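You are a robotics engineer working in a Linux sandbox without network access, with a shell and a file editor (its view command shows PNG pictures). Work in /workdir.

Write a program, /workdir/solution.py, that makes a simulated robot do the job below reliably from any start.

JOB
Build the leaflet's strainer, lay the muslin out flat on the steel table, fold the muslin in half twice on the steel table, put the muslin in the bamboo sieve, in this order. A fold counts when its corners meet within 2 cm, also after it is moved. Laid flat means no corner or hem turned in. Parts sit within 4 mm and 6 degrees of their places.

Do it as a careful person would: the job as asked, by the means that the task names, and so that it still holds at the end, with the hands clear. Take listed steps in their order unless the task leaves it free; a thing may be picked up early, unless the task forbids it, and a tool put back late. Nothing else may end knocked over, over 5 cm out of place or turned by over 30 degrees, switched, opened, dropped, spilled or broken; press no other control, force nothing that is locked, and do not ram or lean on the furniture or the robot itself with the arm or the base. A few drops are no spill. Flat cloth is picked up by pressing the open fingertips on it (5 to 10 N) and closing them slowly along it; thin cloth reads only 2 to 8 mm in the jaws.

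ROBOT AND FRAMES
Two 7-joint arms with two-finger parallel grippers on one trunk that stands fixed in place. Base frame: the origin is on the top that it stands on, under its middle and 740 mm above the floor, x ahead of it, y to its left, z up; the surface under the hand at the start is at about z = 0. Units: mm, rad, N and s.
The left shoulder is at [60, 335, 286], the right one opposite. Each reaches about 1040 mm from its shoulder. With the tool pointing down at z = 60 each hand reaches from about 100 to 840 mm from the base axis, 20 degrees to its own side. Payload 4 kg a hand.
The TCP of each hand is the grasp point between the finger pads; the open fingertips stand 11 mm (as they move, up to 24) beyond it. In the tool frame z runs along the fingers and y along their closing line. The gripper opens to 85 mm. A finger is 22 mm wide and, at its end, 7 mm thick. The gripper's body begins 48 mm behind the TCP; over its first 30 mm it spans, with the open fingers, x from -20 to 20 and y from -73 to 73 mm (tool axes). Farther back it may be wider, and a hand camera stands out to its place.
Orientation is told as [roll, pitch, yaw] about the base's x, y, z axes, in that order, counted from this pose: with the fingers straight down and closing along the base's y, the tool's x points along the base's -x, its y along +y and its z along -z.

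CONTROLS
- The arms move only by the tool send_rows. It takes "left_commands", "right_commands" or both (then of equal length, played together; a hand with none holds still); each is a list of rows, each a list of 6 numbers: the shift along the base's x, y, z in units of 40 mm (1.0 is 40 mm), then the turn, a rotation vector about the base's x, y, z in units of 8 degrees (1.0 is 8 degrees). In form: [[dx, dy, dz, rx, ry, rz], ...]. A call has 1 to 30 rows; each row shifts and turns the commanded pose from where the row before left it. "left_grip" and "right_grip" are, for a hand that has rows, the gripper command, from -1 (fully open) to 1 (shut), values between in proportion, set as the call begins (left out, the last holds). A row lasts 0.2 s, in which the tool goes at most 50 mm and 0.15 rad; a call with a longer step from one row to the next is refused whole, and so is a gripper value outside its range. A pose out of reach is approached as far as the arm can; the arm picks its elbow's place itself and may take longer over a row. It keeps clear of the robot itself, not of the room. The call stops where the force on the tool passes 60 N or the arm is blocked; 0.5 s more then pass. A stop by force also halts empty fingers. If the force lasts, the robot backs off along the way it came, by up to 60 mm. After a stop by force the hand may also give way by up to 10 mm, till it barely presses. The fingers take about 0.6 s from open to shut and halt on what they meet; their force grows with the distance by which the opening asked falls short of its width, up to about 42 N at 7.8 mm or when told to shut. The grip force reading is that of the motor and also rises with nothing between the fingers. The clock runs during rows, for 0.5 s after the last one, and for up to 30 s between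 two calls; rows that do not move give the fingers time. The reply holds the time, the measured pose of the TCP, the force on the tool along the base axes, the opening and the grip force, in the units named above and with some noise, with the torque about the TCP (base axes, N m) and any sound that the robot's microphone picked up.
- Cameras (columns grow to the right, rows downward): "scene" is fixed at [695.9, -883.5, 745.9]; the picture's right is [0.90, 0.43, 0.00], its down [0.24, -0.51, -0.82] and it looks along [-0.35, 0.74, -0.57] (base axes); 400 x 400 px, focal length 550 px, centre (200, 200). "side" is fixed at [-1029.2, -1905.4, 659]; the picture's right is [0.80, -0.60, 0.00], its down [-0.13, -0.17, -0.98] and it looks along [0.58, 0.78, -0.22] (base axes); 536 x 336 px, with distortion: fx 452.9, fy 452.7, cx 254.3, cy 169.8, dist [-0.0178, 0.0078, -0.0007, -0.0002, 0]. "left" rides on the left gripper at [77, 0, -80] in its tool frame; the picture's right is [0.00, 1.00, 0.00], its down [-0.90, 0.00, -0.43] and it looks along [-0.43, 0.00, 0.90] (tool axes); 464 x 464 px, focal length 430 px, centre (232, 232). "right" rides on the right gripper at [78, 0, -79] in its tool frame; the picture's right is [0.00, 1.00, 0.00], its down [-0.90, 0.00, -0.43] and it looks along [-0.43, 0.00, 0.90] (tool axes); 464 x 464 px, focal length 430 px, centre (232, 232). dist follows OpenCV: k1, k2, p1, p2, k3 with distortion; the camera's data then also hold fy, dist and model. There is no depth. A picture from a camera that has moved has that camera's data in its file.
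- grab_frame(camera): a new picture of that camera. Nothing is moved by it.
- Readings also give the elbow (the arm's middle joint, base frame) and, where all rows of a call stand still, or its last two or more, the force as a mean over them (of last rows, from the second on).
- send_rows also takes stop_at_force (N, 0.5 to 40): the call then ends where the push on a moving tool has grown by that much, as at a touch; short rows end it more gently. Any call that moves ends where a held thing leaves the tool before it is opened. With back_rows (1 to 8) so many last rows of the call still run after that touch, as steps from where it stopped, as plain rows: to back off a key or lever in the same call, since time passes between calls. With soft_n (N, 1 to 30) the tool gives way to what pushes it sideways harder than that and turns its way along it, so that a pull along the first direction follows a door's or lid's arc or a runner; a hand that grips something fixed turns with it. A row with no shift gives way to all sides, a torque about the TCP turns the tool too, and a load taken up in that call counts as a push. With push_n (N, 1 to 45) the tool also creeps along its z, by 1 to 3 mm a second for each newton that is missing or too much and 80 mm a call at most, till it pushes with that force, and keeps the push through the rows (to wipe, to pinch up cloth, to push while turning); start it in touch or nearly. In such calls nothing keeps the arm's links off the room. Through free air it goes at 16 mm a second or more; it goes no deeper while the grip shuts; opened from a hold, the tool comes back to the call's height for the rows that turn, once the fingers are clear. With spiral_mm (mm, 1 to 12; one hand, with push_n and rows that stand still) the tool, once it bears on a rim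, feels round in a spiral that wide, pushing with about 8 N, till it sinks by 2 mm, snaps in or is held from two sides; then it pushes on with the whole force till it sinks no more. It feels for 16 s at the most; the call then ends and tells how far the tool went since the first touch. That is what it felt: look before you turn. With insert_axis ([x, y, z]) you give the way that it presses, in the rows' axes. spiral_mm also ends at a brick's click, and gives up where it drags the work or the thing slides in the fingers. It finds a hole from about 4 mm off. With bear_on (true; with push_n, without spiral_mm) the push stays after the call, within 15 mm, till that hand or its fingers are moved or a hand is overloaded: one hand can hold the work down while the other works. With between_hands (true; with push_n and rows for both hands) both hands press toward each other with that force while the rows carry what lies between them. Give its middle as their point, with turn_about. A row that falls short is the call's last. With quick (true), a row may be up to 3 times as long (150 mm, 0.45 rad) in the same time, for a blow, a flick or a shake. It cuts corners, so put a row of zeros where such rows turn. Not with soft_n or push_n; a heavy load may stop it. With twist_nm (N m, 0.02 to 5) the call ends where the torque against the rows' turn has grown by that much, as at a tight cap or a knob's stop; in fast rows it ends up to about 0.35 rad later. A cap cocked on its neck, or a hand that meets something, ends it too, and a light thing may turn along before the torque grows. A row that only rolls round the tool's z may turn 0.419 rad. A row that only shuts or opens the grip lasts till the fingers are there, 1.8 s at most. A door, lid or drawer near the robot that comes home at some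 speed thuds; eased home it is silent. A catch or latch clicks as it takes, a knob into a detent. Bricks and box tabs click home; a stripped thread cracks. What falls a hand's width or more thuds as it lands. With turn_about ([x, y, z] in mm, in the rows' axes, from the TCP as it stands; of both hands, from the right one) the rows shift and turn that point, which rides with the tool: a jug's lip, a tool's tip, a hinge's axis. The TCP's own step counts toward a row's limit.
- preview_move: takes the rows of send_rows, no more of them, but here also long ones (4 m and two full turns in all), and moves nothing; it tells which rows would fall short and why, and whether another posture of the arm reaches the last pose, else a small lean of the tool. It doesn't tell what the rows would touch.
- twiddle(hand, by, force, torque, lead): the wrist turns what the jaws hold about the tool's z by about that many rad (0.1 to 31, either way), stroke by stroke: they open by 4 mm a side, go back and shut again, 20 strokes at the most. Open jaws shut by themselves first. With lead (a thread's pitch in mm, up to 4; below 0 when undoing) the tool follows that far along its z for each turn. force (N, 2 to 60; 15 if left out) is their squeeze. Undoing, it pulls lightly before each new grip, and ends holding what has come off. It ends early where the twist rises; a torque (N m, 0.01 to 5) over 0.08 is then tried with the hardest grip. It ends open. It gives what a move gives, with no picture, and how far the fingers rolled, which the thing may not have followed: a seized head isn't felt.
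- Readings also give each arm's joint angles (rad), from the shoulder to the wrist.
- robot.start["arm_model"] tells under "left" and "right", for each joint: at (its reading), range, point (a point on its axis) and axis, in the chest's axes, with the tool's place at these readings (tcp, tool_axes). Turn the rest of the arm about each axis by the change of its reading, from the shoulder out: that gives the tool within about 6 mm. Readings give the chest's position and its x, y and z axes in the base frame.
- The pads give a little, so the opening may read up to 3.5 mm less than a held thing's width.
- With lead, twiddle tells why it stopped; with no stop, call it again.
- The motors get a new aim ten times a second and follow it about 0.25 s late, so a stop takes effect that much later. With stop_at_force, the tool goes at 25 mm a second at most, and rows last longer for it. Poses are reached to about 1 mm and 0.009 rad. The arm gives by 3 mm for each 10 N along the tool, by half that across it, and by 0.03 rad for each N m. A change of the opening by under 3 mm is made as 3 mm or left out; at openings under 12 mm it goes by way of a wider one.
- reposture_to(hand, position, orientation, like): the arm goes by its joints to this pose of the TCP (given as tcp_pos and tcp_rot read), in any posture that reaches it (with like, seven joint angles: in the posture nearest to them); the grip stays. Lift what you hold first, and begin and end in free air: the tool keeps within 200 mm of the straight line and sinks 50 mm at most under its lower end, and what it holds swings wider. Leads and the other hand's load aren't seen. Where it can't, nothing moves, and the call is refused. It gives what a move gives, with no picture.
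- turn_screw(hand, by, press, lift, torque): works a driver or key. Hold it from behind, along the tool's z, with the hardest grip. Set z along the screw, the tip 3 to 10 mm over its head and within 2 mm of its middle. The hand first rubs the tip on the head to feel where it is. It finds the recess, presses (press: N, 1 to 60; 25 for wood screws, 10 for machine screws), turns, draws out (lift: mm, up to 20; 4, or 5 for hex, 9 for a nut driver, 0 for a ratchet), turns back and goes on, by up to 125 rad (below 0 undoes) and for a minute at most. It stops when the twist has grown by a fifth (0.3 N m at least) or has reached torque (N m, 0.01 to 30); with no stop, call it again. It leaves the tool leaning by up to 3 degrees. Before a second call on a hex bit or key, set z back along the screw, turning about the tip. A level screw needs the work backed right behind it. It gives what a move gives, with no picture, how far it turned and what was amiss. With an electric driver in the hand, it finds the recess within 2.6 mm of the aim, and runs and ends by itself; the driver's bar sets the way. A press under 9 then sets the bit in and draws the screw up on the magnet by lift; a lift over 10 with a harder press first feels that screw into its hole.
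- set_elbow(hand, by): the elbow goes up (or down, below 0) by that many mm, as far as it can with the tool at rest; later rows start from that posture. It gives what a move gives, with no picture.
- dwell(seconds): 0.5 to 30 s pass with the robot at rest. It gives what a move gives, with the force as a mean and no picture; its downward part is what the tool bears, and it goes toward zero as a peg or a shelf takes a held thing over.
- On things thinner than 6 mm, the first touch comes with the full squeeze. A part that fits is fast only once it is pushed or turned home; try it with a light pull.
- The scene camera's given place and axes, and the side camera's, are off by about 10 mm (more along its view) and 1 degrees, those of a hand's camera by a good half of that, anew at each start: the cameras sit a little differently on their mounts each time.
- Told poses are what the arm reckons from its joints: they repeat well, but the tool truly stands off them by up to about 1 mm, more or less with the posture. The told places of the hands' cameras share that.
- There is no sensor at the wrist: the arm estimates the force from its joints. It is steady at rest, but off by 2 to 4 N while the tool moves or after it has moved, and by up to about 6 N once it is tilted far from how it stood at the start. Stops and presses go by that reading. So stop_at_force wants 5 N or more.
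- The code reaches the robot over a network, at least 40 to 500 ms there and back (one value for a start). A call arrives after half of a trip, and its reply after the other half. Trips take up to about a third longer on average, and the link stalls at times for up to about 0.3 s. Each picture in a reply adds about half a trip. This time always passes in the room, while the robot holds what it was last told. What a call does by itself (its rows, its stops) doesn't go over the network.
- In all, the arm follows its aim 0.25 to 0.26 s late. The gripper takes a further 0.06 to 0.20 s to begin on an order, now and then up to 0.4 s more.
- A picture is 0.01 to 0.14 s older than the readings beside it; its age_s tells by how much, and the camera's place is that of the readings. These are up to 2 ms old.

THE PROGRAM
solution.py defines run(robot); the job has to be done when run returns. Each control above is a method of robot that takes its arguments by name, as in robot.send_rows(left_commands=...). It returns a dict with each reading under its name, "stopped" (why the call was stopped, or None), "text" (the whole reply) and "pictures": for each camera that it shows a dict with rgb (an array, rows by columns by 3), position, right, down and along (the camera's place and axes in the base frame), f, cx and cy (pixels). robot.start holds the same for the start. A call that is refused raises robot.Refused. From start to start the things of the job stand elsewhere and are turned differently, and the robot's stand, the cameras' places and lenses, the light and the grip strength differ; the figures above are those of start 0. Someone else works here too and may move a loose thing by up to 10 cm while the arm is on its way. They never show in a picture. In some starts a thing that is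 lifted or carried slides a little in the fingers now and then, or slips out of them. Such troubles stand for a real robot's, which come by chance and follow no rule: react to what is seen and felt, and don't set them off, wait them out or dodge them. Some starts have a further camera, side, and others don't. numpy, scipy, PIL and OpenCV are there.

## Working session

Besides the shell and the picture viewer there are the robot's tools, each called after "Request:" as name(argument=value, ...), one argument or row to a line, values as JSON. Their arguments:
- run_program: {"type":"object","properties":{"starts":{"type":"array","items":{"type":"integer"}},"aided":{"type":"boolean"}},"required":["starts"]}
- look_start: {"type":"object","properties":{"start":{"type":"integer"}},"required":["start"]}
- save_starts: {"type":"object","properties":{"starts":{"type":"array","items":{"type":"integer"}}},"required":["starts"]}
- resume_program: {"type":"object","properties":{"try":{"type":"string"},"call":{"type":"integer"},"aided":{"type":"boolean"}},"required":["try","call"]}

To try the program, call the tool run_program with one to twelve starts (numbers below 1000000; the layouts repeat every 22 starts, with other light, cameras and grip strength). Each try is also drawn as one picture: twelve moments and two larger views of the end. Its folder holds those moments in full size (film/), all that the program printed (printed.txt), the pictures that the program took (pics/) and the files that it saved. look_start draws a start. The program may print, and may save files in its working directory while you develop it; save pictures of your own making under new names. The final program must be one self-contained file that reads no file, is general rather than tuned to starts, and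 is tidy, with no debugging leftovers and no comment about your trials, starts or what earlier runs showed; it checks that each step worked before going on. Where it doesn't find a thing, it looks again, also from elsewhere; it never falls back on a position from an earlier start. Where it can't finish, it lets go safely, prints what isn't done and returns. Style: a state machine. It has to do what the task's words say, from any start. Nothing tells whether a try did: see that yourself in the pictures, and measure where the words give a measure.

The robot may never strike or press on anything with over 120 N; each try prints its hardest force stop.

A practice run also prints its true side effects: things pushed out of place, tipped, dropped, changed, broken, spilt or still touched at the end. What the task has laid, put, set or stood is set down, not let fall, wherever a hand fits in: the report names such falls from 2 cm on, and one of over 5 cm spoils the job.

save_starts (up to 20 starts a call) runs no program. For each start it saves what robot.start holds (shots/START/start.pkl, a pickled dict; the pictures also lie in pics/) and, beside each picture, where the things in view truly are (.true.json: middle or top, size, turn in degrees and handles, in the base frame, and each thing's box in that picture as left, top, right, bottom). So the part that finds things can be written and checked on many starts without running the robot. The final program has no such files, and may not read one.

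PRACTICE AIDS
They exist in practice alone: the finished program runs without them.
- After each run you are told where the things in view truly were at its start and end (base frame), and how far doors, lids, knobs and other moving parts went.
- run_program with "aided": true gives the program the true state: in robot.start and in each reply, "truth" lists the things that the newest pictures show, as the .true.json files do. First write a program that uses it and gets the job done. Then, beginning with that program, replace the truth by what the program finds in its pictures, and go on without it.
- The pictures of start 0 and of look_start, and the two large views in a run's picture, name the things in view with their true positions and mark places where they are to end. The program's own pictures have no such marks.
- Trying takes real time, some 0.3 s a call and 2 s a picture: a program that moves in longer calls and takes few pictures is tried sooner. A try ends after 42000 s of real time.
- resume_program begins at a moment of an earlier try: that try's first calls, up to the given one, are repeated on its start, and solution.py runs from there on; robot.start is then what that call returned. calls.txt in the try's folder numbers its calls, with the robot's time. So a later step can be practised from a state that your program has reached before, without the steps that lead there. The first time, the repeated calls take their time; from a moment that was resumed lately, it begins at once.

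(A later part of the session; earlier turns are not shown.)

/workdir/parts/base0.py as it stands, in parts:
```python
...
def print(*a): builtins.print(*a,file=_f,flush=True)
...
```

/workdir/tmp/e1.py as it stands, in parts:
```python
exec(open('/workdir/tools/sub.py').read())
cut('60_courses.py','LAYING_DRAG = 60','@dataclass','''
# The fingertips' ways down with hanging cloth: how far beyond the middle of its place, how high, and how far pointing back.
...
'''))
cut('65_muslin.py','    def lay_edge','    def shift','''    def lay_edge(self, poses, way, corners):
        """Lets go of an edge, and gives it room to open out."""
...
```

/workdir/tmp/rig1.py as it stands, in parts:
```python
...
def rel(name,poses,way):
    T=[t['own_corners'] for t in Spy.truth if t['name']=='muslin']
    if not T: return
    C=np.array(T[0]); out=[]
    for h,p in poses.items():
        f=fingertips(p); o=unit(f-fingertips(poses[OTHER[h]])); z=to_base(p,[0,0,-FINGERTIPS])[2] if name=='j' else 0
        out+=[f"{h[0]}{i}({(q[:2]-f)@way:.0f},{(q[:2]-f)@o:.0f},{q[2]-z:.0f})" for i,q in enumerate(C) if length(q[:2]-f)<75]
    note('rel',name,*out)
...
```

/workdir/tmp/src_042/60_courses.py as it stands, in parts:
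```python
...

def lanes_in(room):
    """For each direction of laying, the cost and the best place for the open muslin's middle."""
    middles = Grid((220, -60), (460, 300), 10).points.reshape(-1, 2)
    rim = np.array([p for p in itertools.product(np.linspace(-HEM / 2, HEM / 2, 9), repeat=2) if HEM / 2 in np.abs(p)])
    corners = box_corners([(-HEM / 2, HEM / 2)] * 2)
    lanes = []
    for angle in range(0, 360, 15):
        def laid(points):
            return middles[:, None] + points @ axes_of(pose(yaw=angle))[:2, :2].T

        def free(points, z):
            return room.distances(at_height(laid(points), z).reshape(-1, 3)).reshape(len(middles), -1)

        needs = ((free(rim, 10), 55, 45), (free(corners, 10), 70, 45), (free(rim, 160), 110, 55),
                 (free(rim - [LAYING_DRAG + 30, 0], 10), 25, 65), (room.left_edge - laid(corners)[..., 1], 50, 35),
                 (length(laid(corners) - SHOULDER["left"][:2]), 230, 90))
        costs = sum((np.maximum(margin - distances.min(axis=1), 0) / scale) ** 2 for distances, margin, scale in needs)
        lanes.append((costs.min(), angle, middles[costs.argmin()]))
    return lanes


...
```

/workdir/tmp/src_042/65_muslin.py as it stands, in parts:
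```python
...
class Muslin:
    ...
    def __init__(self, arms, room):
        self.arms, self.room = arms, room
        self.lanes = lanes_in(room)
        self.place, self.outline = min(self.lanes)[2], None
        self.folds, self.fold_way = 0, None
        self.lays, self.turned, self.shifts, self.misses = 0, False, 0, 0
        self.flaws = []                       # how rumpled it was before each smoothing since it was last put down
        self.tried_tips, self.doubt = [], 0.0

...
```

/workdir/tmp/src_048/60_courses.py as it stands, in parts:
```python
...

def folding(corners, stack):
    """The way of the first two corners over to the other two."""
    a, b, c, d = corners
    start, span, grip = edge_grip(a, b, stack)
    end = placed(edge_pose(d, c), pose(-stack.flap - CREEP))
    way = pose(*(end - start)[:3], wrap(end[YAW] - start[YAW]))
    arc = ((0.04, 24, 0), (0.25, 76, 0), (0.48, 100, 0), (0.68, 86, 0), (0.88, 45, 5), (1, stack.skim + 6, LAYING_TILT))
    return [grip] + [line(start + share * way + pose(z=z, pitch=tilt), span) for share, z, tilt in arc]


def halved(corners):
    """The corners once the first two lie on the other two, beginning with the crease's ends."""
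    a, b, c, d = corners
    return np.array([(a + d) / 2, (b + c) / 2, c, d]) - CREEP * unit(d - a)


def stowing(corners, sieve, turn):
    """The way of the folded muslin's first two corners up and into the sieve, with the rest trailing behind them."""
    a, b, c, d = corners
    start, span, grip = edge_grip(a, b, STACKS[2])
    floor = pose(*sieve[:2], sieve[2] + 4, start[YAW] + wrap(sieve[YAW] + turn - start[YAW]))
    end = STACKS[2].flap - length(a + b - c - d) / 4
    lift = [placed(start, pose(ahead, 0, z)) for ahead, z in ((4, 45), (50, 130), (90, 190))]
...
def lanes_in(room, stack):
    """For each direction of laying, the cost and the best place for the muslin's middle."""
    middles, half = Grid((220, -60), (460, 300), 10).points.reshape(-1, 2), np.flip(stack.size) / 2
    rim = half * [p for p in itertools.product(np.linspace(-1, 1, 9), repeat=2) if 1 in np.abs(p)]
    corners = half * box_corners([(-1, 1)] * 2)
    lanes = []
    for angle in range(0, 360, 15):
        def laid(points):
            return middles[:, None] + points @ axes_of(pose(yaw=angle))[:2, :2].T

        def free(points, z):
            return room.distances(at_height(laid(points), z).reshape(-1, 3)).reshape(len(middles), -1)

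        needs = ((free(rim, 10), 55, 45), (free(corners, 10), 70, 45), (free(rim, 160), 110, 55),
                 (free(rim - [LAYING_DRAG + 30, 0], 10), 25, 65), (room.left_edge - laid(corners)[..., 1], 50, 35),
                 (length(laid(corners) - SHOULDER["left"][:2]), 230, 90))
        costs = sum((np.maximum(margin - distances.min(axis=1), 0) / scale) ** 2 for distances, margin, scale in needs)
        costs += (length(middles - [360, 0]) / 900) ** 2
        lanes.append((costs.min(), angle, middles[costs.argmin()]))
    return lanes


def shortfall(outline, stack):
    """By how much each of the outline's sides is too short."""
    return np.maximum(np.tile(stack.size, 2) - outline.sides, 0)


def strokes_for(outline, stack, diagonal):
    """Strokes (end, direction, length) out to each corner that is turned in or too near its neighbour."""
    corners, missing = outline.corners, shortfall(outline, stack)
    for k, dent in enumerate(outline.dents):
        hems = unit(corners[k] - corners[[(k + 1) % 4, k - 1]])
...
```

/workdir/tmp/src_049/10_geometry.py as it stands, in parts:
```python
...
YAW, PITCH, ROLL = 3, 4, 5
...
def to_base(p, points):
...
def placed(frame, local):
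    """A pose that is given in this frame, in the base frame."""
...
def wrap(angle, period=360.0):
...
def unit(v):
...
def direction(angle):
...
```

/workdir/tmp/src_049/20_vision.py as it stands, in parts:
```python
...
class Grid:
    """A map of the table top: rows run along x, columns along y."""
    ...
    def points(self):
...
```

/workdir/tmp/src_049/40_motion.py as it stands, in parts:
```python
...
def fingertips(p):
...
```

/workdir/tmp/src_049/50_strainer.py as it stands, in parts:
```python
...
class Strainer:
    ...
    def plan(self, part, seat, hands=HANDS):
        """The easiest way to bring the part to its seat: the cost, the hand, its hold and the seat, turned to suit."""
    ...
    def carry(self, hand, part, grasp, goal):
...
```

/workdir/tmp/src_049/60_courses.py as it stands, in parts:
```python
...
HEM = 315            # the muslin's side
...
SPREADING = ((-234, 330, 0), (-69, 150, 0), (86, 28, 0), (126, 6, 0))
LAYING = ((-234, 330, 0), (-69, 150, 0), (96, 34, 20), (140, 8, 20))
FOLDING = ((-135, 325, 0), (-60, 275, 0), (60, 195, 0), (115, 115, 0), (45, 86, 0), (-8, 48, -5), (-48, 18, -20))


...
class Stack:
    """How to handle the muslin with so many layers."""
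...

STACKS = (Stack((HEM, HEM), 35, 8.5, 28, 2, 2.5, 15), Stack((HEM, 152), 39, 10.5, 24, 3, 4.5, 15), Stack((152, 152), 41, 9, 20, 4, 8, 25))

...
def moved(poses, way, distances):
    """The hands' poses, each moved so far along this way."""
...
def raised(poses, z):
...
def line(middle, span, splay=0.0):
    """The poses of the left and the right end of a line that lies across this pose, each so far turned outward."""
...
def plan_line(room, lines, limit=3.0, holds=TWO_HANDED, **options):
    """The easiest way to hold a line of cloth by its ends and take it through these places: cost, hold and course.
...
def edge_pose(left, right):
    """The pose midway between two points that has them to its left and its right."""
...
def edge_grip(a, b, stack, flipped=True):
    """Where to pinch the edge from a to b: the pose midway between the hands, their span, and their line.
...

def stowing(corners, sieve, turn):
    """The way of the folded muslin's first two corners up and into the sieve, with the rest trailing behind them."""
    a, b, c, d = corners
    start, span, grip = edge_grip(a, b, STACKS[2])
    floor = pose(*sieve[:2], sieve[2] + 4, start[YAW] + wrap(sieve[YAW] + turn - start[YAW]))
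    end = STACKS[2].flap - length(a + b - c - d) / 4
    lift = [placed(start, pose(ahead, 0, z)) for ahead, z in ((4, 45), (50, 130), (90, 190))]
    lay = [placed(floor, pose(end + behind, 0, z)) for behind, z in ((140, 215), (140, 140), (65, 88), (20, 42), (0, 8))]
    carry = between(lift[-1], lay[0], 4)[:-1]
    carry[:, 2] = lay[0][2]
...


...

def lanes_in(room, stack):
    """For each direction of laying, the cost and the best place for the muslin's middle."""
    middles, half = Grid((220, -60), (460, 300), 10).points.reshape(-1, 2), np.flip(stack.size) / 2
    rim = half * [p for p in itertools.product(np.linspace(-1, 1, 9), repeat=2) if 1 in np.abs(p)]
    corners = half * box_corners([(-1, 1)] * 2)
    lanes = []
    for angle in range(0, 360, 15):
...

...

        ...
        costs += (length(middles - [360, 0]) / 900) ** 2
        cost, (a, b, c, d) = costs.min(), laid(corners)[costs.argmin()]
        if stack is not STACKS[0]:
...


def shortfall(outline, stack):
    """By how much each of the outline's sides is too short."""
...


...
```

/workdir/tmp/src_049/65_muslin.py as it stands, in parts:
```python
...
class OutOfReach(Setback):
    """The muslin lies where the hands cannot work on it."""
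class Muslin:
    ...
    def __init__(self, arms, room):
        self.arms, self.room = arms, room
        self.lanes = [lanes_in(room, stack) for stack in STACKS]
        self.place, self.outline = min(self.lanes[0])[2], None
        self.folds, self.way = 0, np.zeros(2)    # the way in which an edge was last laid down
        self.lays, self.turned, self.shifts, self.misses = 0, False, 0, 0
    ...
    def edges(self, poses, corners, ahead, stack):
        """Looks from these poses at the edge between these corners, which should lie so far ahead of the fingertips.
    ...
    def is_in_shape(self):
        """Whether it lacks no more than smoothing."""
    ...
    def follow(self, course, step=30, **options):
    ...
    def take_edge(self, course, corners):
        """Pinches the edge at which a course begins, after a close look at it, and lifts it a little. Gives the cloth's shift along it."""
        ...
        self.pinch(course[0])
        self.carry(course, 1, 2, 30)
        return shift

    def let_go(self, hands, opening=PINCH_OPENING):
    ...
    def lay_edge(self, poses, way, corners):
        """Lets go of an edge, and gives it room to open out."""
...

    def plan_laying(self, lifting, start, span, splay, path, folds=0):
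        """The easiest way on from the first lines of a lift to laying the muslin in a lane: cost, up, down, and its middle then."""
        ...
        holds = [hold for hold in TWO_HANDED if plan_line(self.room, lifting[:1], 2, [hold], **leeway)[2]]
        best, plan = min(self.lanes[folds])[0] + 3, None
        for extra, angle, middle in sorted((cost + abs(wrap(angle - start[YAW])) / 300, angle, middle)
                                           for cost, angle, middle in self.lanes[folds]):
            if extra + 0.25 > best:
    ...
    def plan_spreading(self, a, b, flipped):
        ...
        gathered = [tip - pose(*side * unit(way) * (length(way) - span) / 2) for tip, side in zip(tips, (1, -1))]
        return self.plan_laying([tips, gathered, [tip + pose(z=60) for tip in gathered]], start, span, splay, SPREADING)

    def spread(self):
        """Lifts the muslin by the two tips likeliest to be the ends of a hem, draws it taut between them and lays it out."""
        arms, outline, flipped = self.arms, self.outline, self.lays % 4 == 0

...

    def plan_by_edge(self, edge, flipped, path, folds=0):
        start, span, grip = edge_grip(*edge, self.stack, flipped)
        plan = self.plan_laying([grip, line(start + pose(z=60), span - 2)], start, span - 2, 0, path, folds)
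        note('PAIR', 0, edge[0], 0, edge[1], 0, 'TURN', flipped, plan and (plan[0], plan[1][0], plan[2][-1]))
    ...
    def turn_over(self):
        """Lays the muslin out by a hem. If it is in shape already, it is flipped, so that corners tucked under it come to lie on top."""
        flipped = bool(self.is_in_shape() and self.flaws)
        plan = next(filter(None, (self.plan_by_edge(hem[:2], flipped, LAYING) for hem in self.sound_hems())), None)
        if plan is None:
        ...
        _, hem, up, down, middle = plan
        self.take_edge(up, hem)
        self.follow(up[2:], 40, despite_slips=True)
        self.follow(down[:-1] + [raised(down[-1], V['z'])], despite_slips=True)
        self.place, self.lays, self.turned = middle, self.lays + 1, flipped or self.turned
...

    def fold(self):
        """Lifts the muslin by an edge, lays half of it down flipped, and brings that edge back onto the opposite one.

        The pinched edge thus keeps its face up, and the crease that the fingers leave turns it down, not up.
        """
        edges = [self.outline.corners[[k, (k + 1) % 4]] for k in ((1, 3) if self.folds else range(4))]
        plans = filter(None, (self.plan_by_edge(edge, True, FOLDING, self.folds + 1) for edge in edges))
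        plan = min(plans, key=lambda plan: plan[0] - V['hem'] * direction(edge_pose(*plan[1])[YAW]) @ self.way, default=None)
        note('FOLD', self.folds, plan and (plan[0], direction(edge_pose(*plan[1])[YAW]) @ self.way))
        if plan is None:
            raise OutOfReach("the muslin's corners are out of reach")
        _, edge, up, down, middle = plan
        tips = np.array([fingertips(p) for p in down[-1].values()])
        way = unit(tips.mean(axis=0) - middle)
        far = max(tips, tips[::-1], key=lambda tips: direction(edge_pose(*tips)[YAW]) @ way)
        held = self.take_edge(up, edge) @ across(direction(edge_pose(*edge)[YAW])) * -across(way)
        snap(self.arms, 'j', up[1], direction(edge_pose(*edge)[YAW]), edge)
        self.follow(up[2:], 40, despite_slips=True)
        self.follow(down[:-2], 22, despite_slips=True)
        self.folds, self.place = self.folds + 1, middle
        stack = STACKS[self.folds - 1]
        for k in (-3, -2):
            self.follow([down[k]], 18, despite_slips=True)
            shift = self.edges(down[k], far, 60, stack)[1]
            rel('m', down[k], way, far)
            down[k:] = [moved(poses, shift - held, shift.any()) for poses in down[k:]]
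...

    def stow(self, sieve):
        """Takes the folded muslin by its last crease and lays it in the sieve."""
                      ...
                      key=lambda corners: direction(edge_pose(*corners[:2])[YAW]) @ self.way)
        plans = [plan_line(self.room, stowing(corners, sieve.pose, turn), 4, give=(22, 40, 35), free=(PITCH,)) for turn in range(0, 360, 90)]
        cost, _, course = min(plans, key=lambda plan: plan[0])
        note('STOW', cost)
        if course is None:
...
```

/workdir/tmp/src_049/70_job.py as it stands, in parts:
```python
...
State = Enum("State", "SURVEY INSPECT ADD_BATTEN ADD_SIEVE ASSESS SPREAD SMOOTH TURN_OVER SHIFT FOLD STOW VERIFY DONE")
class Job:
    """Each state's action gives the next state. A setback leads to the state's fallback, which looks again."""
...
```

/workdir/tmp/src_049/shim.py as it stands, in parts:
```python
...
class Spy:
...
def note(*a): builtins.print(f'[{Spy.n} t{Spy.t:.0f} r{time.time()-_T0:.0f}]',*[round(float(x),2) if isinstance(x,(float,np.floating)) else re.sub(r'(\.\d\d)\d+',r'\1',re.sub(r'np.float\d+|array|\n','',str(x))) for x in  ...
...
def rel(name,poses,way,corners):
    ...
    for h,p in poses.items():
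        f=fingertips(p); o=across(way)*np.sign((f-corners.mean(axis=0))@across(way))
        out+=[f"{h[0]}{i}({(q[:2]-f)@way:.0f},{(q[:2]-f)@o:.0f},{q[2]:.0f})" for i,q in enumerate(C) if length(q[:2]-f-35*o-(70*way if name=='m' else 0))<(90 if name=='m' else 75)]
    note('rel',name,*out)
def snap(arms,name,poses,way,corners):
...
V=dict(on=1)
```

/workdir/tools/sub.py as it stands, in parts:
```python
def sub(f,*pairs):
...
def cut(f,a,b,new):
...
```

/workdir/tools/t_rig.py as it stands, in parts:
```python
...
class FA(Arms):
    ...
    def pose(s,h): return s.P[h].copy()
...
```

View /workdir/tmp/v.png

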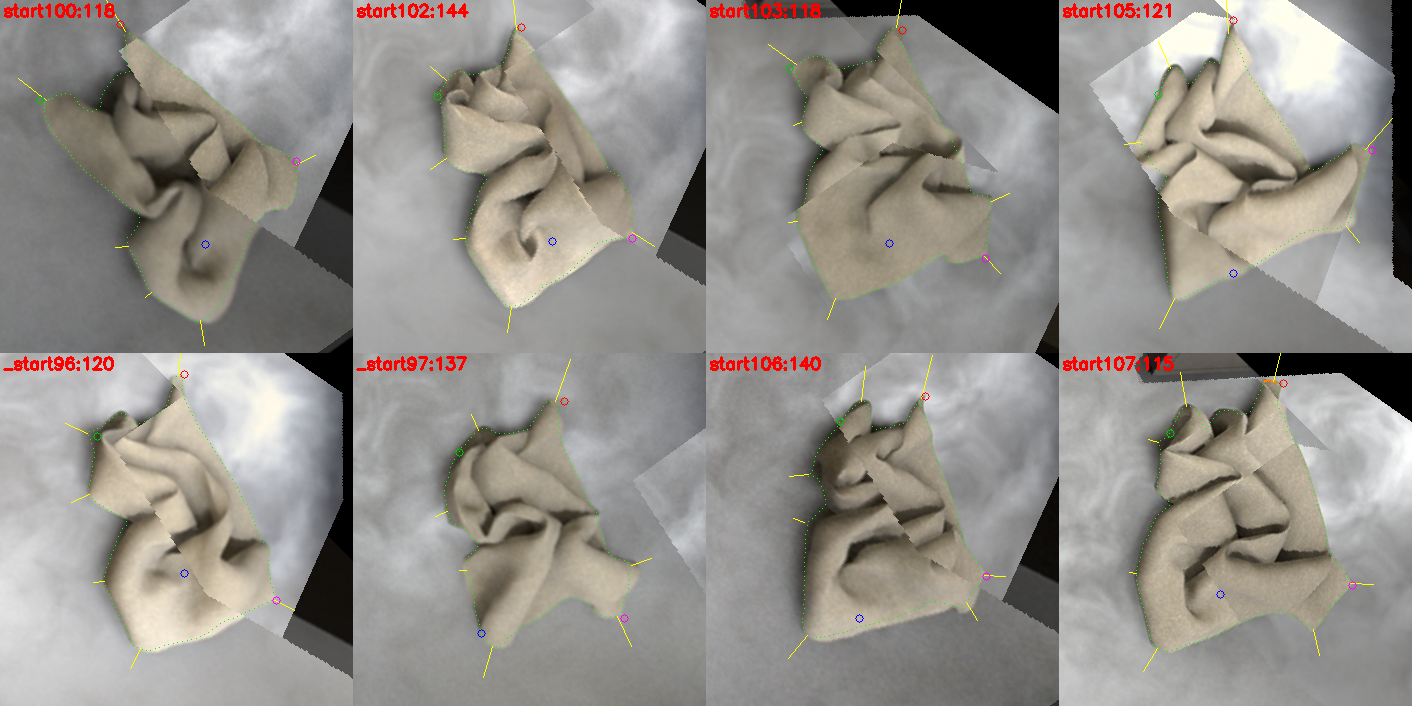

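```bash
cd /workdir && cat > tmp/e.py <<'E'
exec(open('/workdir/tools/sub.py').read())
sub('60_courses.py',
('''FOLDING = ((-135, 325, 0), (-60, 275, 0), (60, 195, 0), (115, 115, 0), (45, 86, 0), (-8, 48, -5), (-48, 18, -20))
''','''SHORT = 18           # how far a fold stops short for a last look: the cloth can be drawn on, but not pushed back
'''),
('STACKS = (Stack((HEM, HEM), 35, 8.5, 28, 2, 2.5, 15), Stack((HEM, 152), 39, 10.5, 24, 3, 4.5, 15), Stack((152, 152), 41, 9, 20, 4, 8, 25))',
 'STACKS = (Stack((HEM, HEM), 40, 11, 18, 2, 2.5, 20), Stack((HEM, 152), 44, 13, 18, 3, 4.5, 24), Stack((152, 152), 41, 9, 20, 4, 8, 25))'),
('''def stowing(''','''def folding(corners, stack):
    """The way of the first two corners over to the other two."""
    a, b, c, d = corners
    start, span, grip = edge_grip(a, b, stack)
    end = placed(edge_pose(d, c), pose(-stack.flap - SHORT))
    way = pose(*(end - start)[:3], wrap(end[YAW] - start[YAW]))
    arc = ((0.04, 24, 0), (0.25, 76, 0), (0.48, 100, 0), (0.68, 86, 0), (0.88, 48, 5), (1, 18, 20))
    return [grip] + [line(start + share * way + pose(z=z, pitch=tilt), span) for share, z, tilt in arc]


def halved(corners):
    """The corners once the first two lie on the other two, beginning with the crease's ends."""
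    a, b, c, d = corners
    return np.array([(a + d) / 2, (b + c) / 2, c, d])


def plan_edge(room, lines, limit=4.0):
    """The cost and the course for taking an edge of the cloth through these lines, pinched square."""
    return plan_line(room, lines, limit, give=(22, 40, 35), free=(PITCH,))[::2]


def stowing('''),
('def lanes_in(room, stack):','def lanes_in(room):'),
('''    middles, half = Grid((220, -60), (460, 300), 10).points.reshape(-1, 2), np.flip(stack.size) / 2
''','''    middles, half = Grid((220, -60), (460, 300), 10).points.reshape(-1, 2), HEM / 2
'''),
('rim = half * [p for p in itertools.product(np.linspace(-1, 1, 9), repeat=2) if 1 in np.abs(p)]','rim = half * np.array([p for p in itertools.product(np.linspace(-1, 1, 9), repeat=2) if 1 in np.abs(p)])'),
)
cut('60_courses.py','        cost, (a, b, c, d) = costs.min()','def shortfall','''        lanes.append((costs.min(), angle, middles[costs.argmin()]))
    return lanes


def folding_cost(room, angle, middle):
    """How hard it would be to fold the muslin twice in this lane, first by the hem that was laid down last."""
    corners = to_base(pose(*middle, 0, angle + V['hem']), HEM / 2 * np.array([[1, -1, 0], [1, 1, 0], [-1, 1, 0], [-1, -1, 0]]))[:, :2]
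    first, *second = (plan_edge(room, folding(*fold)[::3], 2.5)[0] for fold in
                      [(corners, STACKS[0])] + [(np.roll(halved(corners), k, axis=0), STACKS[1]) for k in (1, 3)])
    return (min(first, 4) + min(*second, 4)) / 2


''')
sub('65_muslin.py',
('''        self.lanes = [lanes_in(room, stack) for stack in STACKS]
        self.place, self.outline = min(self.lanes[0])[2], None
''','''        self.lanes = lanes_in(room)
        self.folding_lanes = [(cost + folding_cost(room, *lane), *lane) for cost, *lane in sorted(self.lanes)[:16]]
        self.place, self.outline = min(self.lanes)[2], None
'''),
('def plan_laying(self, lifting, start, span, splay, path, folds=0):','def plan_laying(self, lifting, start, span, splay, path, lanes):'),
('''min(self.lanes[folds])[0] + 3, None
        for extra, angle, middle in sorted((cost + abs(wrap(angle - start[YAW])) / 300, angle, middle)
                                           for cost, angle, middle in self.lanes[folds]):''','''min(lanes)[0] + 3, None
        for extra, angle, middle in sorted((cost + abs(wrap(angle - start[YAW])) / 300, angle, middle) for cost, angle, middle in lanes):'''),
('start, span, splay, SPREADING)','start, span, splay, SPREADING, self.lanes)'),
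("self.outline, self.lays % 4 == 0","self.outline, self.lays % 4 == 0 and V['f1']"),
('def plan_by_edge(self, edge, flipped, path, folds=0):','def plan_by_edge(self, edge, flipped):'),
('span - 2, 0, path, folds)','span - 2, 0, LAYING, self.folding_lanes)'),
('flipped = bool(self.is_in_shape() and self.flaws)',"flipped = bool(self.is_in_shape() and self.flaws or V['f2'])"),
('hem[:2], flipped, LAYING)','hem[:2], flipped)'),
('''        self.take_edge(up, hem)
''','''        self.take_edge(up, hem)
'''),
("down[:-1] + [raised(down[-1], V['z'])]","down"),
('''        self.carry(course, 1, 2, 30)
        return shift''','''        self.carry(course, 1, 2, 30)
        snap(self.arms, 'j', course[1], inward, corners)
        return shift'''),
('''        plans = [plan_line(self.room, stowing(corners, sieve.pose, turn), 4, give=(22, 40, 35), free=(PITCH,)) for turn in range(0, 360, 90)]
        cost, _, course = min(plans, key=lambda plan: plan[0])
''','''        cost, course = min((plan_edge(self.room, stowing(corners, sieve.pose, turn)) for turn in range(0, 360, 90)), key=lambda plan: plan[0])
'''))
cut('65_muslin.py','    def fold(self):','    def stow(','''    def fold(self):
        """Lays one edge on the opposite one, by sight. The first is the hem that was laid down last, as this undoes its curl."""
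        options, stack = [], self.stack
        for k in (1, 3) if self.folds else range(4):
            corners = np.roll(self.outline.corners, -k, axis=0)
            cost, course = plan_edge(self.room, folding(corners, stack))
            options.append((cost + 3 * (unit(corners[0] - corners[3]) @ self.way * (-1 if V['hem'] else 1) < 0.7), course, corners))
        _, course, corners = min(options, key=lambda option: option[0])
        note('FOLD', self.folds, [o[0] for o in options], course and [p[3:] for p in course[0].values()], course and [p[3:] for p in course[-1].values()])
        if course is None:
            raise OutOfReach("the muslin's corners are out of reach")
        far = corners[:1:-1]
        way = direction(edge_pose(*far)[YAW])
        held = self.take_edge(course, corners[:2])
        self.carry(course, 2, -2, 18)
        for k in (-2, -1):
            shift = self.edges(course[k - 1], far, 60, stack)[1]
            course[k - 1:] = [moved(poses, shift - held, shift.any()) for poses in course[k - 1:]]
            self.carry(course, k, k + 1 or None, 18)
        last = moved(course[-1], way, np.nan_to_num(self.edges(course[-1], far, stack.flap + 10, stack)[0]) + 10)
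        self.follow([raised(last, stack.skim - 13)], 8, despite_slips=True)
        self.folds, self.place = self.folds + 1, halved(corners).mean(axis=0)
        self.lay_edge(last, way, far)

''')
sub('shim.py',('''        f=fingertips(p); o=''','''        z=to_base(p,[0,0,-24])[2]*(name=='j'); f=fingertips(p); o='''),('{q[2]:.0f})" for i,q in enumerate(C) if length','{q[2]-z:.0f})" for i,q in enumerate(C) if length'),('f-35*o','f-20*o'))
E
python3 tmp/e.py; cat > tmp/r_full.py <<'E'
V.update(hem=0,f1=0,f2=1)
def run(robot):
  try:
    k=int(np.sum(robot.start['pictures']['scene']['rgb'][::50,::50]))
    V.update([dict(f1=0,f2=1,hem=0),dict(f1=1,f2=0,hem=180),dict(f1=0,f2=1,hem=0),dict(f1=1,f2=0,hem=0),dict(f1=1,f2=0,hem=180)][k%5]); note('VAR',V)
    job=Job(Spy(robot)); a,f,n=job.states[State.ASSESS]; job.states[State.ASSESS]=(a,f,10); job.run()
  except Exception as e: note(traceback.format_exc()); print('EXC',e)
E
tools/mk.sh tmp/r_full.py; time python3 tools/t_rig.py 049_start103 0:0:spread,1:0:turn_over,2:0:fold,3:1:fold,4:2:stow | cut -c1-200; cat src/50_strainer.py
```

```text
PAIR 1.99 [ 302.3 -172.2] 106.75 [496.  -98.4] 58.7 flip 0 {'left': array([469.4, 103.4,  31. , 264. ,  -6. ,   0. ]), 
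pinched [2, 2]
stretch 0 287.0 [2, 2]
-- spread cpu 1 robot 29
hemcosts [(0.49), (0.52), (0.82)]
PAIR 0 [357.3 330.3] 0 [126.3 150.6] 0 TURN True ((1.2526923720204879), {'left': array([349.4, 311.2,  24.3, 
hems [(-22.299999999999986), (-24.249999999999993)] []
pinched [2, 2]
-- turn_over cpu 2 robot 26
FOLD 0 [(3.6939225642616327), (0.08608110529945301), (3.10432072106 [array([134.6,   0. ,   2. ]), array([134.6,  -6. ,   2. ])] [array([135.5,  -0. , -20. ]), array([141.5, -12. , -20. ])]
hems [(2.900000000000073), nan] [(2.3000000000000713)]
pinched [2, 2]
hems [nan, nan] []
hems [(10.100000000000094), (12.050000000000093)] [(-11.19999999999996), (-1.7000000000000703)]
hems [(8.900000000000091), (10.250000000000092)] [(-3.6999999999999424), (7.599999999999952)]
-- fold cpu 1 robot 23
FOLD 1 [(0.8181274523796289), (3.883119921520679)] [array([311.5,  18. ,  -3. ]), array([311.5, -18. ,  -3. ])] [array([314.3,  18. ,  20. ]), array([296.3,  -6. , -16. ])]
hems [(2.6000000000000725), (0.8000000000000682)] [(3.5000000000000746), (1.5999999999999375)]
pinched [2, 2]
hems [nan, nan] [(-0.39999999999993463)]
hems [nan, nan] [(-1.374999999999935)]
hems [nan, (11.750000000000096)] [(-3.0999999999999406)]
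-- fold cpu 1 robot 24
STOW 0.44
hems [nan, (-7.599999999999952)] [(2.600000000000073), (5.199999999999947)]
pinched [2, 2]
-- stow cpu 4 robot 28


# ---------------------------------------------------------------- the strainer

# Where the leaflet puts the parts, in the pan's frame.
SEATS = {BATTEN: (pose(0, -55, 66), pose(0, 55, 66)), SIEVE: (pose(0, 0, 83),)}
GRIPPED_WIDTH = {"batten": (12, 19), "sieve": (4.5, 11)}
BATTEN_LIES = ((BATTEN, 0), (BATTEN_OVERTURNED, 0), (BATTEN_ON_ITS_SIDE, 0), (BATTEN_ON_ITS_SIDE, 180))
PART_OPENING = 32
TOPPLING_LEAN = 46
# Views of the table (x, y, yaw, tilt), for the left and the right camera together.
LOOKOUTS = (((510, 290, 150, 0), (400, -280, 240, 10)), ((240, 270, 150, 25), (330, -20, 270, 10)))
MORE_LOOKOUTS = (((560, 200, 210, 0), (200, -250, 210, 30)), ((220, 60, 180, 25), (530, -400, 180, 0)))


def lookout(x, y, yaw, tilt):
    return eye_pose((x, y, 0), 540, yaw, tilt)


def holds_of(shape):
    """The ways to grip a part, as the hand's pose in its frame."""
    for flip, pitch in itertools.product((0, 180), (0, 10, -10, 20, -20, 28, -28)):
        tips = 24 * np.cos(np.radians(pitch)) + 11 * abs(np.sin(np.radians(pitch)))
        if shape is BATTEN:
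            yield from (pose(x, 0, tips + 3, flip, pitch) for x in (0, 20, -20, 40, -40))
        else:
            yield from (pose(*103.5 * direction(wall), tips + 11, wall + 90 + flip, pitch) for wall in range(0, 360, 90))


def balls_of(thing, holder):
    """Balls along a part's lower edges, in the frame of the hand that holds it."""
    x, y, _ = thing.shape.size / 2 - 8
    points = [(a, b, 12) for a in np.linspace(-x, x, 7) for b in np.linspace(-y, y, int(y / 30) + 2)]
    return np.column_stack([to_local(holder, to_base(thing.pose, points)), np.full(len(points), 12)])


class Strainer:
    """Finds the pan, the battens and the sieve, and puts them together."""

    def __init__(self, arms, room):
        self.arms, self.room = arms, room
        self.pan = self.leaflet = None
        self.parts = {BATTEN: [], SIEVE: []}

    def sweep(self, lookouts):
        return [view for pair in lookouts
                for view in self.arms.look_from({hand: lookout(*where) for hand, where in zip(HANDS, pair)})]

    def survey(self):
        """Learns how the cameras sit, from the pan and the sieve, and where the leaflet and the table's edges are."""
        arms = self.arms
        for hand, where in zip(HANDS, LOOKOUTS[0]):
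            arms.mounts[hand][:] = 0
            arms.reposture(hand, lookout(*where))
        views = self.sweep(LOOKOUTS)
        marks = candidates(SIEVE, views, count=1) + candidates(PAN, views, count=1)
        if len(marks) < 2:
            raise Setback("the pan or the sieve is not in view")
        for turn, distance in ((-80, 340), (0, 440), (80, 340)):
            views += arms.look_from({
                hand: arms.viewpoint(hand, at_height(mark.pose, mark.shape.size[2]), distance,
                                     180 + SIDE[hand] * turn + np.arange(-30, 31, 15), (0, 12, 25, 35))
                for hand, mark in zip(HANDS, marks)})
        fit(marks, views, (26, 20, 14, 7, 4, 3), MOUNT_PLAY)
        if min(mark.match for mark in marks) < 0.7:
            raise Setback("the pictures of the pan and the sieve do not agree")
        self.pan = marks[1]
        arms.casts = {hand: np.median([view.cast for view in views if view.hand == hand], axis=0) for hand in HANDS}
        self.leaflet = find_leaflet(views) or find_leaflet(views + self.sweep(MORE_LOOKOUTS))
        if self.leaflet is None:
            raise Setback("the leaflet is not in view")
        for view in views:
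            view.hide(self.leaflet.solids(8)[0])
        table = find_table(views)
        if table is None:
            raise Setback("the steel table is not in view")
        self.room.wall, self.room.right_edge, self.room.left_edge = table
        self.room.things = [self.leaflet, self.pan]

    def inspect_pan(self):
        """Measures the pan and whatever lies on it."""
        self.arms.park("left")
        top = at_height(self.pan.pose, 75)
        views = [self.arms.look_at("right", top - [0, 45, 0], 370, [270], [tilt]) for tilt in (0, 52)]
        for view in views:
            view.mount = view.mount.copy()
        for shape in (SIEVE, BATTEN):
            found = find(shape, views, SEATS[shape][0][2], ANYHOW)
            self.parts[shape] = [part for part in found if part.pose[2] > 40 and length(part.pose[:2] - top[:2]) < 110]
            if self.parts[SIEVE]:
                break
        pan, uppermost = Thing(PAN, self.pan.pose.copy()), self.parts[SIEVE] or self.parts[BATTEN]
        fit([pan], [view.without(uppermost) for view in views], (9, 5, 3), AIM_PLAY)
        for part in uppermost:
            fit([part], views, (6, 4, 3))
        note('panfit', pan.pose, pan.seen, pan.match)
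        if pan.match < 0.55 or length(pan.pose - self.pan.pose) > 12:
            self.pan = (candidates(PAN, self.sweep(LOOKOUTS), count=1) or [self.pan])[0]
            raise Setback("the pan is not where it was")
        self.pan = pan
        self.update_room()

    def find_loose_parts(self):
        """Looks over the table for the parts that are not on the pan."""
        views, loose = [], {}
        for lookouts in (LOOKOUTS, MORE_LOOKOUTS):
            for view in self.sweep(lookouts):
                for solid in (self.leaflet.solids(8)[0], self.pan.solids(18)[0]):
                    view.hide(solid)
                views.append(view)
            loose = {shape: find(shape, views)[:len(seats) - len(self.parts[shape])] for shape, seats in SEATS.items()}
            if all(len(self.parts[shape] + loose[shape]) == len(seats) for shape, seats in SEATS.items()):
                break
        for shape in SEATS:
            self.parts[shape] += loose[shape]
        self.update_room()

    def update_room(self):
        self.room.things = [self.leaflet, self.pan] + self.parts[BATTEN] + self.parts[SIEVE]

    def sits(self, part, seat):
        off = part.pose - placed(self.pan.pose, seat)
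        return length(off[:2]) < 3 and abs(off[2]) < 3.5 and abs(wrap(off[3], part.shape.period)) < 3

    def free_seats(self, shape):
        return [seat for seat in SEATS[shape] if not any(self.sits(part, seat) for part in self.parts[shape])]

    def plan(self, part, seat, hands=HANDS):
        """The easiest way to bring the part to its seat: the cost, the hand, its hold and the seat, turned to suit."""
        def cost(hand, p, ignore):
            tight = max(0, 8 - self.room.clearance(hand_balls(p, PART_OPENING), ignore))
            return max(strain(hand, p), strain(hand, p + pose(z=max(40, 140 - p[2])))) ** 3 + tight / 8

        plans = []
        for hand, hold in itertools.product(hands, holds_of(part.shape)):
            pick = unwound(hand, placed(part.pose, hold))
            awkward = cost(hand, pick, [part]) + abs(hold[4]) / 200 + abs(hold[0]) / 150 * (part.shape is BATTEN)
            for turned in (seat - pose(yaw=hold[3]), seat - pose(yaw=hold[3] + 180)):
                put = unwound(hand, placed(placed(self.pan.pose, turned), hold))
                plans.append((awkward + cost(hand, put, [part, self.pan] + self.parts[BATTEN]) + abs(put[3] - pick[3]) / 900,
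                              hand, hold, turned))
        return min(plans, key=lambda plan: plan[0])

    def add(self, shape):
        """Puts one more part of this shape in its place."""
        self.find_loose_parts()
        seats = self.free_seats(shape)
        parts = [part for part in self.parts[shape] if not any(self.sits(part, seat) for seat in SEATS[shape])]
        if not parts:
            raise Setback(f"no loose {shape.name} is in view")
        pairings = [[(part, self.plan(part, seat)) for part, seat in zip(parts, order)] for order in itertools.permutations(seats)]
        pairing = min(pairings, key=lambda pairs: sum(plan[0] for _, plan in pairs))
        part, (_, hand, hold, seat) = min(pairing, key=lambda pair: pair[0].pose[0] - 10 * pair[0].pose[2])
        self.arms.park(OTHER[hand])
        self.examine(hand, part)
        if part.shape is not shape:
            return self.tip_over(part)
        if shape is BATTEN and self.room.clearance(hand_balls(placed(part.pose, hold), PART_OPENING), [part, self.pan]) < -4:
            return self.drag_clear(hand, part)
        grasp = self.pick(hand, part, hold)
        try:
            self.seat(hand, part, grasp, seat)
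        except Slipped:
            raise
        except Setback:
            self.put_back(hand, part, grasp)
            raise

    def examine(self, hand, part):
        """Measures a part from close by and, for a batten, tells from aside which way up it lies."""
        lies = BATTEN_LIES if part.shape is BATTEN else [(part.shape, 0)]
        guesses, matches = [Thing(shape, part.pose + pose(yaw=turn), part.play) for shape, turn in lies], 0
        views = [self.arms.look_at(hand, part.pose[:3], 330, part.pose[YAW] + np.array([60, 90, 120, 240, 270, 300]), tilts)
                 for tilts in [(45, 35)] * (part.shape is BATTEN) + [(0, 12, 25)]]
        for chosen in (views[:1], views[-1:], views, views[-1:]):
            for guess in guesses:
                fit([guess], chosen)
            matches += len(chosen) * np.array([guess.match for guess in guesses])
        note('examine', matches * 100, true('batten'))
        best = guesses[matches.argmax()]
        part.shape, part.pose = best.shape, best.pose
        if best.match < 0.5:
            raise Setback(f"the {part.shape.name} is not where it was")

    def drag_clear(self, hand, batten):
        """Slides a batten away from what lies too close beside it for the fingers."""
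        side = max((1, -1), key=lambda side: self.room.distances(to_base(batten.pose, [[0, 30 * side, 12]]), [batten])[0])
        presses = [unwound(hand, holding(placed(placed(batten.pose, pose(z=17, roll=-15 * side)), pose(yaw=flip))))
                   for flip in (0, 180)]
        self.arms.drag(hand, min(presses, key=lambda p: strain(hand, p)), 30 * side * across(direction(batten.pose[YAW])))

    def plan_tipping(self, batten):
        """The easiest way to stand a batten on its edge in a free place: the hand, its hold and its leaning pose."""
        room, (_, bar, (_, top)) = self.room, batten.shape.boxes[0]
        edge, footprint = pose(0, -batten.shape.size[1] / 2), between(np.array([-150, -12, 12]), [135, -12, 12], 19)
        places = Grid((room.wall - 380, room.left_edge - 310), (room.wall - 50, room.left_edge - 50), 40).points
        plans = []
        for place, yaw in itertools.product(places.reshape(-1, 2), range(0, 360, 30)):
            points = to_base(pose(*place, 0, yaw), footprint)
            if min(room.distances(points, [batten]).min(), room.left_edge - points[:, 1].max()) > 40:
                for hand, flip in itertools.product(HANDS, (0, 180)):
                    hold = pose(0, np.mean(bar), top + 15, flip)
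                    grasp = unwound(hand, placed(batten.pose, hold))
                    leaning = unwound(hand, placed(pose(*place, 0, yaw, 0, TOPPLING_LEAN), seen_from(edge, hold)))
                    cost = awkwardness(room, {hand: leaning}, [batten]) + strain(hand, grasp) ** 4
                    plans.append((cost + length(leaning - grasp) / 900, hand, hold, leaning))
        if not plans:
            raise Setback("there is no room for setting a batten upright")
        note('tip over', min(plans, key=lambda plan: plan[0]))
        return min(plans, key=lambda plan: plan[0])[1:]

    def tip_over(self, batten):
        """Gives a batten a quarter turn towards upright: leans it past its balance and lets it topple."""
        arms, (hand, hold, leaning) = self.arms, self.plan_tipping(batten)
        arms.park(OTHER[hand])
        grasp = self.pick(hand, batten, hold)
        self.carry(hand, batten, grasp, leaning + pose(z=110))
        arms.move({hand: leaning + pose(z=12)}, step=25)
        arms.move({hand: leaning}, step=3, stop_at_force=8)
        arms.grip([hand], arms.opening(hand) + 7, rest=1)
        arms.move({hand: [placed(arms.pose(hand), pose(z=back)) for back in (5, 10, 15, 20)]})
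        arms.shift([hand], (0, 0, 100), step=25)

    def pick(self, hand, part, hold):
        arms = self.arms
        grasp = unwound(hand, placed(part.pose, hold))
        arms.travel({hand: grasp + pose(z=75)}, PART_OPENING)
        close_up = Thing(part.shape, part.pose.copy(), pose(4, 4, 0.01, 2, 0.01, 0.01))
        fit([close_up], [arms.look(hand)], (6, 4, 3))
        note('close up', close_up.seen, close_up.match)
        if close_up.match < 0.4 or length(close_up.pose - part.pose) > 10:
            raise Setback(f"the {part.shape.name} is not where it was")
        arms.move({hand: grasp + pose(z=40)}, rest=0)
        if arms.move({hand: grasp}, step=5, stop_at_force=12):
            raise Setback(f"the fingers met something above the {part.shape.name}")
        arms.grip([hand], 0, rest=1)
        self.check_grip(hand, part)
        return grasp

    def check_grip(self, hand, part):
        low, high = GRIPPED_WIDTH[part.shape.name]
        if not low < self.arms.opening(hand) < high:
            raise Slipped(f"the {part.shape.name} is not between the fingers")

    def carry(self, hand, part, grasp, goal):
        arms = self.arms
        up = arms.pose(hand)
        up[2] = max(goal[2], up[2] + 30)
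        arms.move({hand: up}, step=35)
        arms.move(arms.route({hand: goal}, load=balls_of(part, grasp), ignore=[part]), step=35, rest=2)
        self.check_grip(hand, part)
        arms.check_arrival({hand: goal})

    def measure_held(self, hand, part, grasp):
        """Looks with the other camera where the held part and the pan under it are."""
        arms, watcher = self.arms, OTHER[hand]
        expected = placed(arms.pose(hand), seen_from(grasp, part.pose))
        view = arms.look_at(watcher, at_height(expected, 110), 420, [180 + 90 * SIDE[watcher]], [45])
        arms.park(watcher)
        along = direction(arms.pose(hand)[3])
        slides = [(other.pose - expected)[:2] @ along for other in candidates(part.shape, [view], expected[2])]
        play = pose(*(0.1 + 20 * np.abs(along)), 3, 0.05, 5, 5 if part.shape is SIEVE else 0.01)
        guesses = [Thing(part.shape, expected + pose(*slide * along), play)
                   for slide in [0] + slides if abs(slide) < 110]
        for guess in guesses:
            fit([guess], [view], (16, 10, 5, 3))
        held = max(guesses, key=lambda guess: guess.match)
        for solid in held.solids():
            view.hide(solid)
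        pan = Thing(PAN, self.pan.pose.copy(), pose(3, 4, 0.01, 0.05, 0.01, 0.01))
        fit([pan], [view], (6, 4, 3))
        pan.pose[1:] = self.pan.pose[1:]
        note('held', [(g.pose, round(g.match, 2)) for g in guesses], 'expected', expected, 'pan', pan.pose[:2], pan.match, true('sieve'))
        if pan.match < 0.35 or held.match < 0.45:
            raise Setback(f"the pan or the held {part.shape.name} is not where it was")
        return held, pan

    def seat(self, hand, part, grasp, seat):
        """Lowers the part into its seat, and feels for the notches if it stops short of them."""
        arms = self.arms
        hover = placed(placed(self.pan.pose, seat), seen_from(part.pose, grasp)) + pose(z=50)
        self.carry(hand, part, grasp, unwound(hand, hover))
        held, pan = self.measure_held(hand, part, grasp)
        goal = placed(placed(pan.pose, seat), seen_from(held.pose, arms.pose(hand)))
        goal[3] = arms.pose(hand)[3] + wrap(goal[3] - arms.pose(hand)[3])
        for above in (22, 14):
            arms.move({hand: goal + pose(z=above)}, step=15)
        arms.check_arrival({hand: goal + pose(z=above)})
        touched = arms.move({hand: goal - pose(z=2)}, step=3, stop_at_force=8)
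        note('touched', hand, goal, touched, arms.pose(hand) - goal, arms.force(hand), true('sieve'))
        if part.shape is BATTEN and arms.pose(hand)[2] > goal[2] + 3:
            arms.shift([hand], (0, 0, 0), push_n=8, spiral_mm=4, insert_axis=[0, 0, -1])
            note('spiral', arms.pose(hand) - goal, true('sieve'))
        self.let_go(hand)

    def put_back(self, hand, part, grasp):
        self.arms.park(OTHER[hand])
        self.carry(hand, part, grasp, grasp + pose(z=110))
        self.arms.move({hand: grasp + pose(z=20)})
        self.arms.move({hand: grasp}, step=4, stop_at_force=9)
        self.let_go(hand)

    def let_go(self, hand):
        self.arms.grip([hand], PART_OPENING, rest=1)
        self.arms.shift([hand], (0, 0, 70), step=25)
real	0m20.640s
user	0m20.735s
sys	0m0.137s
```

```bash
cd /workdir && for s in 104 99; do grep -v "STATE\|panfit" runs/049_start$s/log.txt | sed -E 's/ t[0-9]+ r[0-9]+\]/]/; s/ +/ /g' | cut -c1-250 | sed -n 3,19p; echo; done; grep -B4 "something above" runs/049_start{97,102}/log.txt -h | cut -c1-250; ls runs/049_start104/p*.pkl | head -48 | tail -32 | cut -d/ -f3 | tr '\n' ' '; echo;  ls runs/049_start99/p*.pkl | head -58 | tail -42 | cut -d/ -f3 | tr '\n' ' '
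```

```text
[2] ! reposture_to []
[16] ! reposture_to []
[21] ! reposture_to []
[24] pan [ 339.4 -320.2 -0. 0. 0. -0. ] [] [([340.0, -320.0, 38.0], 0.0, 0)] [([442.0, 219.0, 13.0], -84.0, 0), ([590.0, 238.0, 13.0], -44.0, 0), ([245.0, 278.0, 21.0], 6.0, 0)]
[35] examine [483.6 389.2 226.4 235.5] [([442.0, 219.0, 13.0], -84.0, 0), ([590.0, 238.0, 13.0], -44.0, 0)]
[37] close up 0.73 0.0
[37] SETBACK the batten is not where it was
[40] ! reposture_to []
[43] pan [ 339.6 -320.6 -0. 0. 0. -0. ] [] [([340.0, -320.0, 38.0], 0.0, 0)] [([383.0, 233.0, 13.0], -85.0, 0), ([590.0, 238.0, 13.0], -44.0, 0), ([245.0, 278.0, 21.0], 6.0, 0)]
[54] examine [415.1 352.3 199.1 201.4] [([383.0, 233.0, 13.0], -85.0, 0), ([590.0, 238.0, 13.0], -44.0, 0)]
[56] close up 0.73 0.99
[58] SETBACK the fingers met something above the batten
[61] ! reposture_to []
[64] pan [ 339.4 -320.1 -0. 0. -0. -0. ] [] [([340.0, -320.0, 38.0], 0.0, 0)] [([383.0, 233.0, 13.0], -85.0, 0), ([590.0, 238.0, 13.0], -44.0, 0), ([245.0, 278.0, 21.0], 6.0, 0)]
[75] examine [402.3 351.4 194.8 200.7] [([383.0, 233.0, 13.0], -85.0, 0), ([590.0, 238.0, 13.0], -44.0, 0)]
[77] close up 0.73 0.99
[79] SETBACK the fingers met something above the batten

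[2] ! reposture_to []
[16] ! reposture_to []
[21] ! reposture_to []
[24] pan [ 339.8 -320.4 -0. 0.2 0. 0. ] [] [([340.0, -320.0, 38.0], 0.0, 0)] [([460.0, 290.0, 13.0], -88.0, 0), ([575.0, 210.0, 13.0], -91.0, 0), ([311.0, 260.0, 21.0], 3.0, 0)]
[35] examine [496.6 398.7 342. 275.5] [([460.0, 290.0, 13.0], -88.0, 0), ([575.0, 210.0, 13.0], -91.0, 0)]
[37] close up 0.74 0.99
[45] held [(([ 340.8, -266.4, 114.8, 179.6, 0.4, 0.2]), (0.99)), (([ 340.8, -266.4, 114.8, 179.6, 0.4, 0.2]), (0.99))] expected [ 339.9 -266.4 116.2 179.6 -0.1 0.2] pan [ 340.8 -320.4] 0.91 [([341.0, -267.0, 127.0], 0.0, 0), ([575.0, 210.0, 13.0], -9
[48] touched left [ 340.1 -265. 95.9 180.2 9.5 -0. ] False [-0. -0.2 0.5 -0.1 0.4 -0.4] [0.9 0.7 4.4] [([341.0, -266.0, 79.0], 0.0, 0), ([575.0, 210.0, 13.0], -91.0, 0), ([311.0, 260.0, 21.0], 3.0, 0)]
[52] ! reposture_to []
[56] pan [ 340. -320.9 -0. 0.3 0. 0. ] [(([ 340.1, -266.1, 66.6, 0.2, 0.1, -0. ]), (0.97))] [([340.0, -320.0, 38.0], 0.0, 0)] [([341.0, -266.0, 79.0], 0.0, 0), ([575.0, 210.0, 13.0], -91.0, 0), ([311.0, 260.0, 21.0], 3.0, 0)]
[67] examine [492.7 394.5 322.6 345.5] [([341.0, -266.0, 79.0], 0.0, 0), ([575.0, 210.0, 13.0], -91.0, 0)]
[69] close up 0.66 1.0
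[74] ! send_rows ['stopped in row 26 (right hand): the held thing left the tool; the commanded pose is now the measured one']
[74] SETBACK stopped in row 26 (right hand): the held thing left the tool; the commanded pose is now the measured one
[79] pan [ 339.8 -320.6 -0. 0.3 0. 0. ] [(([ 339.4, -368.3, 71.1, 175.4, -2.5, 0. ]), (0.62)), (([ 339.7, -265.8, 66.7, 0.2, -0. , -0. ]), (0.97))] [([340.0, -320.0, 38.0], 0.0, 0)] [([341.0, -266.0, 79.0], 0.0, 0), ([341.0, -362.0, 79.0], -5.0, 131)
[90] examine [295.6 223. 299.3 293.3] [([341.0, -266.0, 79.0], 0.0, 0), ([341.0, -362.0, 79.0], -5.0, 131)]
[90] SETBACK the batten is not where it was

[24 t62 r71] pan [ 340.7 -370.5    0.    -0.    -0.     0. ] [] [([340.0, -370.0, 38.0], 0.0, 0)] [([465.0, 250.0, 13.0], -90.0, 0), ([602.0, 236.0, 13.0], 137.0, 0), ([283.0, 208.0, 21.0], 72.0, 0)]
[24 t62 r71] STATE ADD_BATTEN
[35 t84 r94] examine [428.6 382.9 292.8 303.1] [([465.0, 250.0, 13.0], -90.0, 0), ([602.0, 236.0, 13.0], 137.0, 0)]
[37 t90 r100] close up 0.69 0.89
[39 t95 r104] SETBACK the fingers met something above the batten
--
[25 t62 r79] pan [ 340.8 -319.2   -0.     0.2    0.    -0. ] [] [([340.0, -320.0, 38.0], 0.0, 0)] [([436.0, 286.0, 13.0], -112.0, 0), ([594.0, 298.0, 13.0], 58.0, 0), ([229.0, 214.0, 21.0], -89.0, 0)]
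[25 t62 r79] STATE ADD_BATTEN
[36 t80 r99] examine [489.3 381.7 305.2 328.1] [([436.0, 286.0, 13.0], -112.0, 0), ([594.0, 298.0, 13.0], 58.0, 0)]
[38 t83 r103] close up 0.72 0.99
[40 t87 r106] SETBACK the fingers met something above the batten
p033.pkl p035.pkl p037.pkl p041.pkl p043.pkl p045.pkl p046.pkl p048.pkl p049.pkl p052.pkl p054.pkl p056.pkl p062.pkl p064.pkl p066.pkl p067.pkl p069.pkl p070.pkl p073.pkl p075.pkl p077.pkl p083.pkl p085.pkl p087.pkl p088.pkl p090.pkl p091.pkl p094.pkl p096.pkl p098.pkl p104.pkl p106.pkl 
p033.pkl p035.pkl p037.pkl p044.pkl p054.pkl p056.pkl p058.pkl p059.pkl p061.pkl p062.pkl p065.pkl p067.pkl p069.pkl p077.pkl p079.pkl p081.pkl p082.pkl p084.pkl p085.pkl p088.pkl p090.pkl p092.pkl p094.pkl p096.pkl p097.pkl p099.pkl p100.pkl p102.pkl p103.pkl p105.pkl p106.pkl p109.pkl p111.pkl p113.pkl p114.pkl p116.pkl p117.pkl p119.pkl p120.pkl p122.pkl p123.pkl p126.pkl 
```

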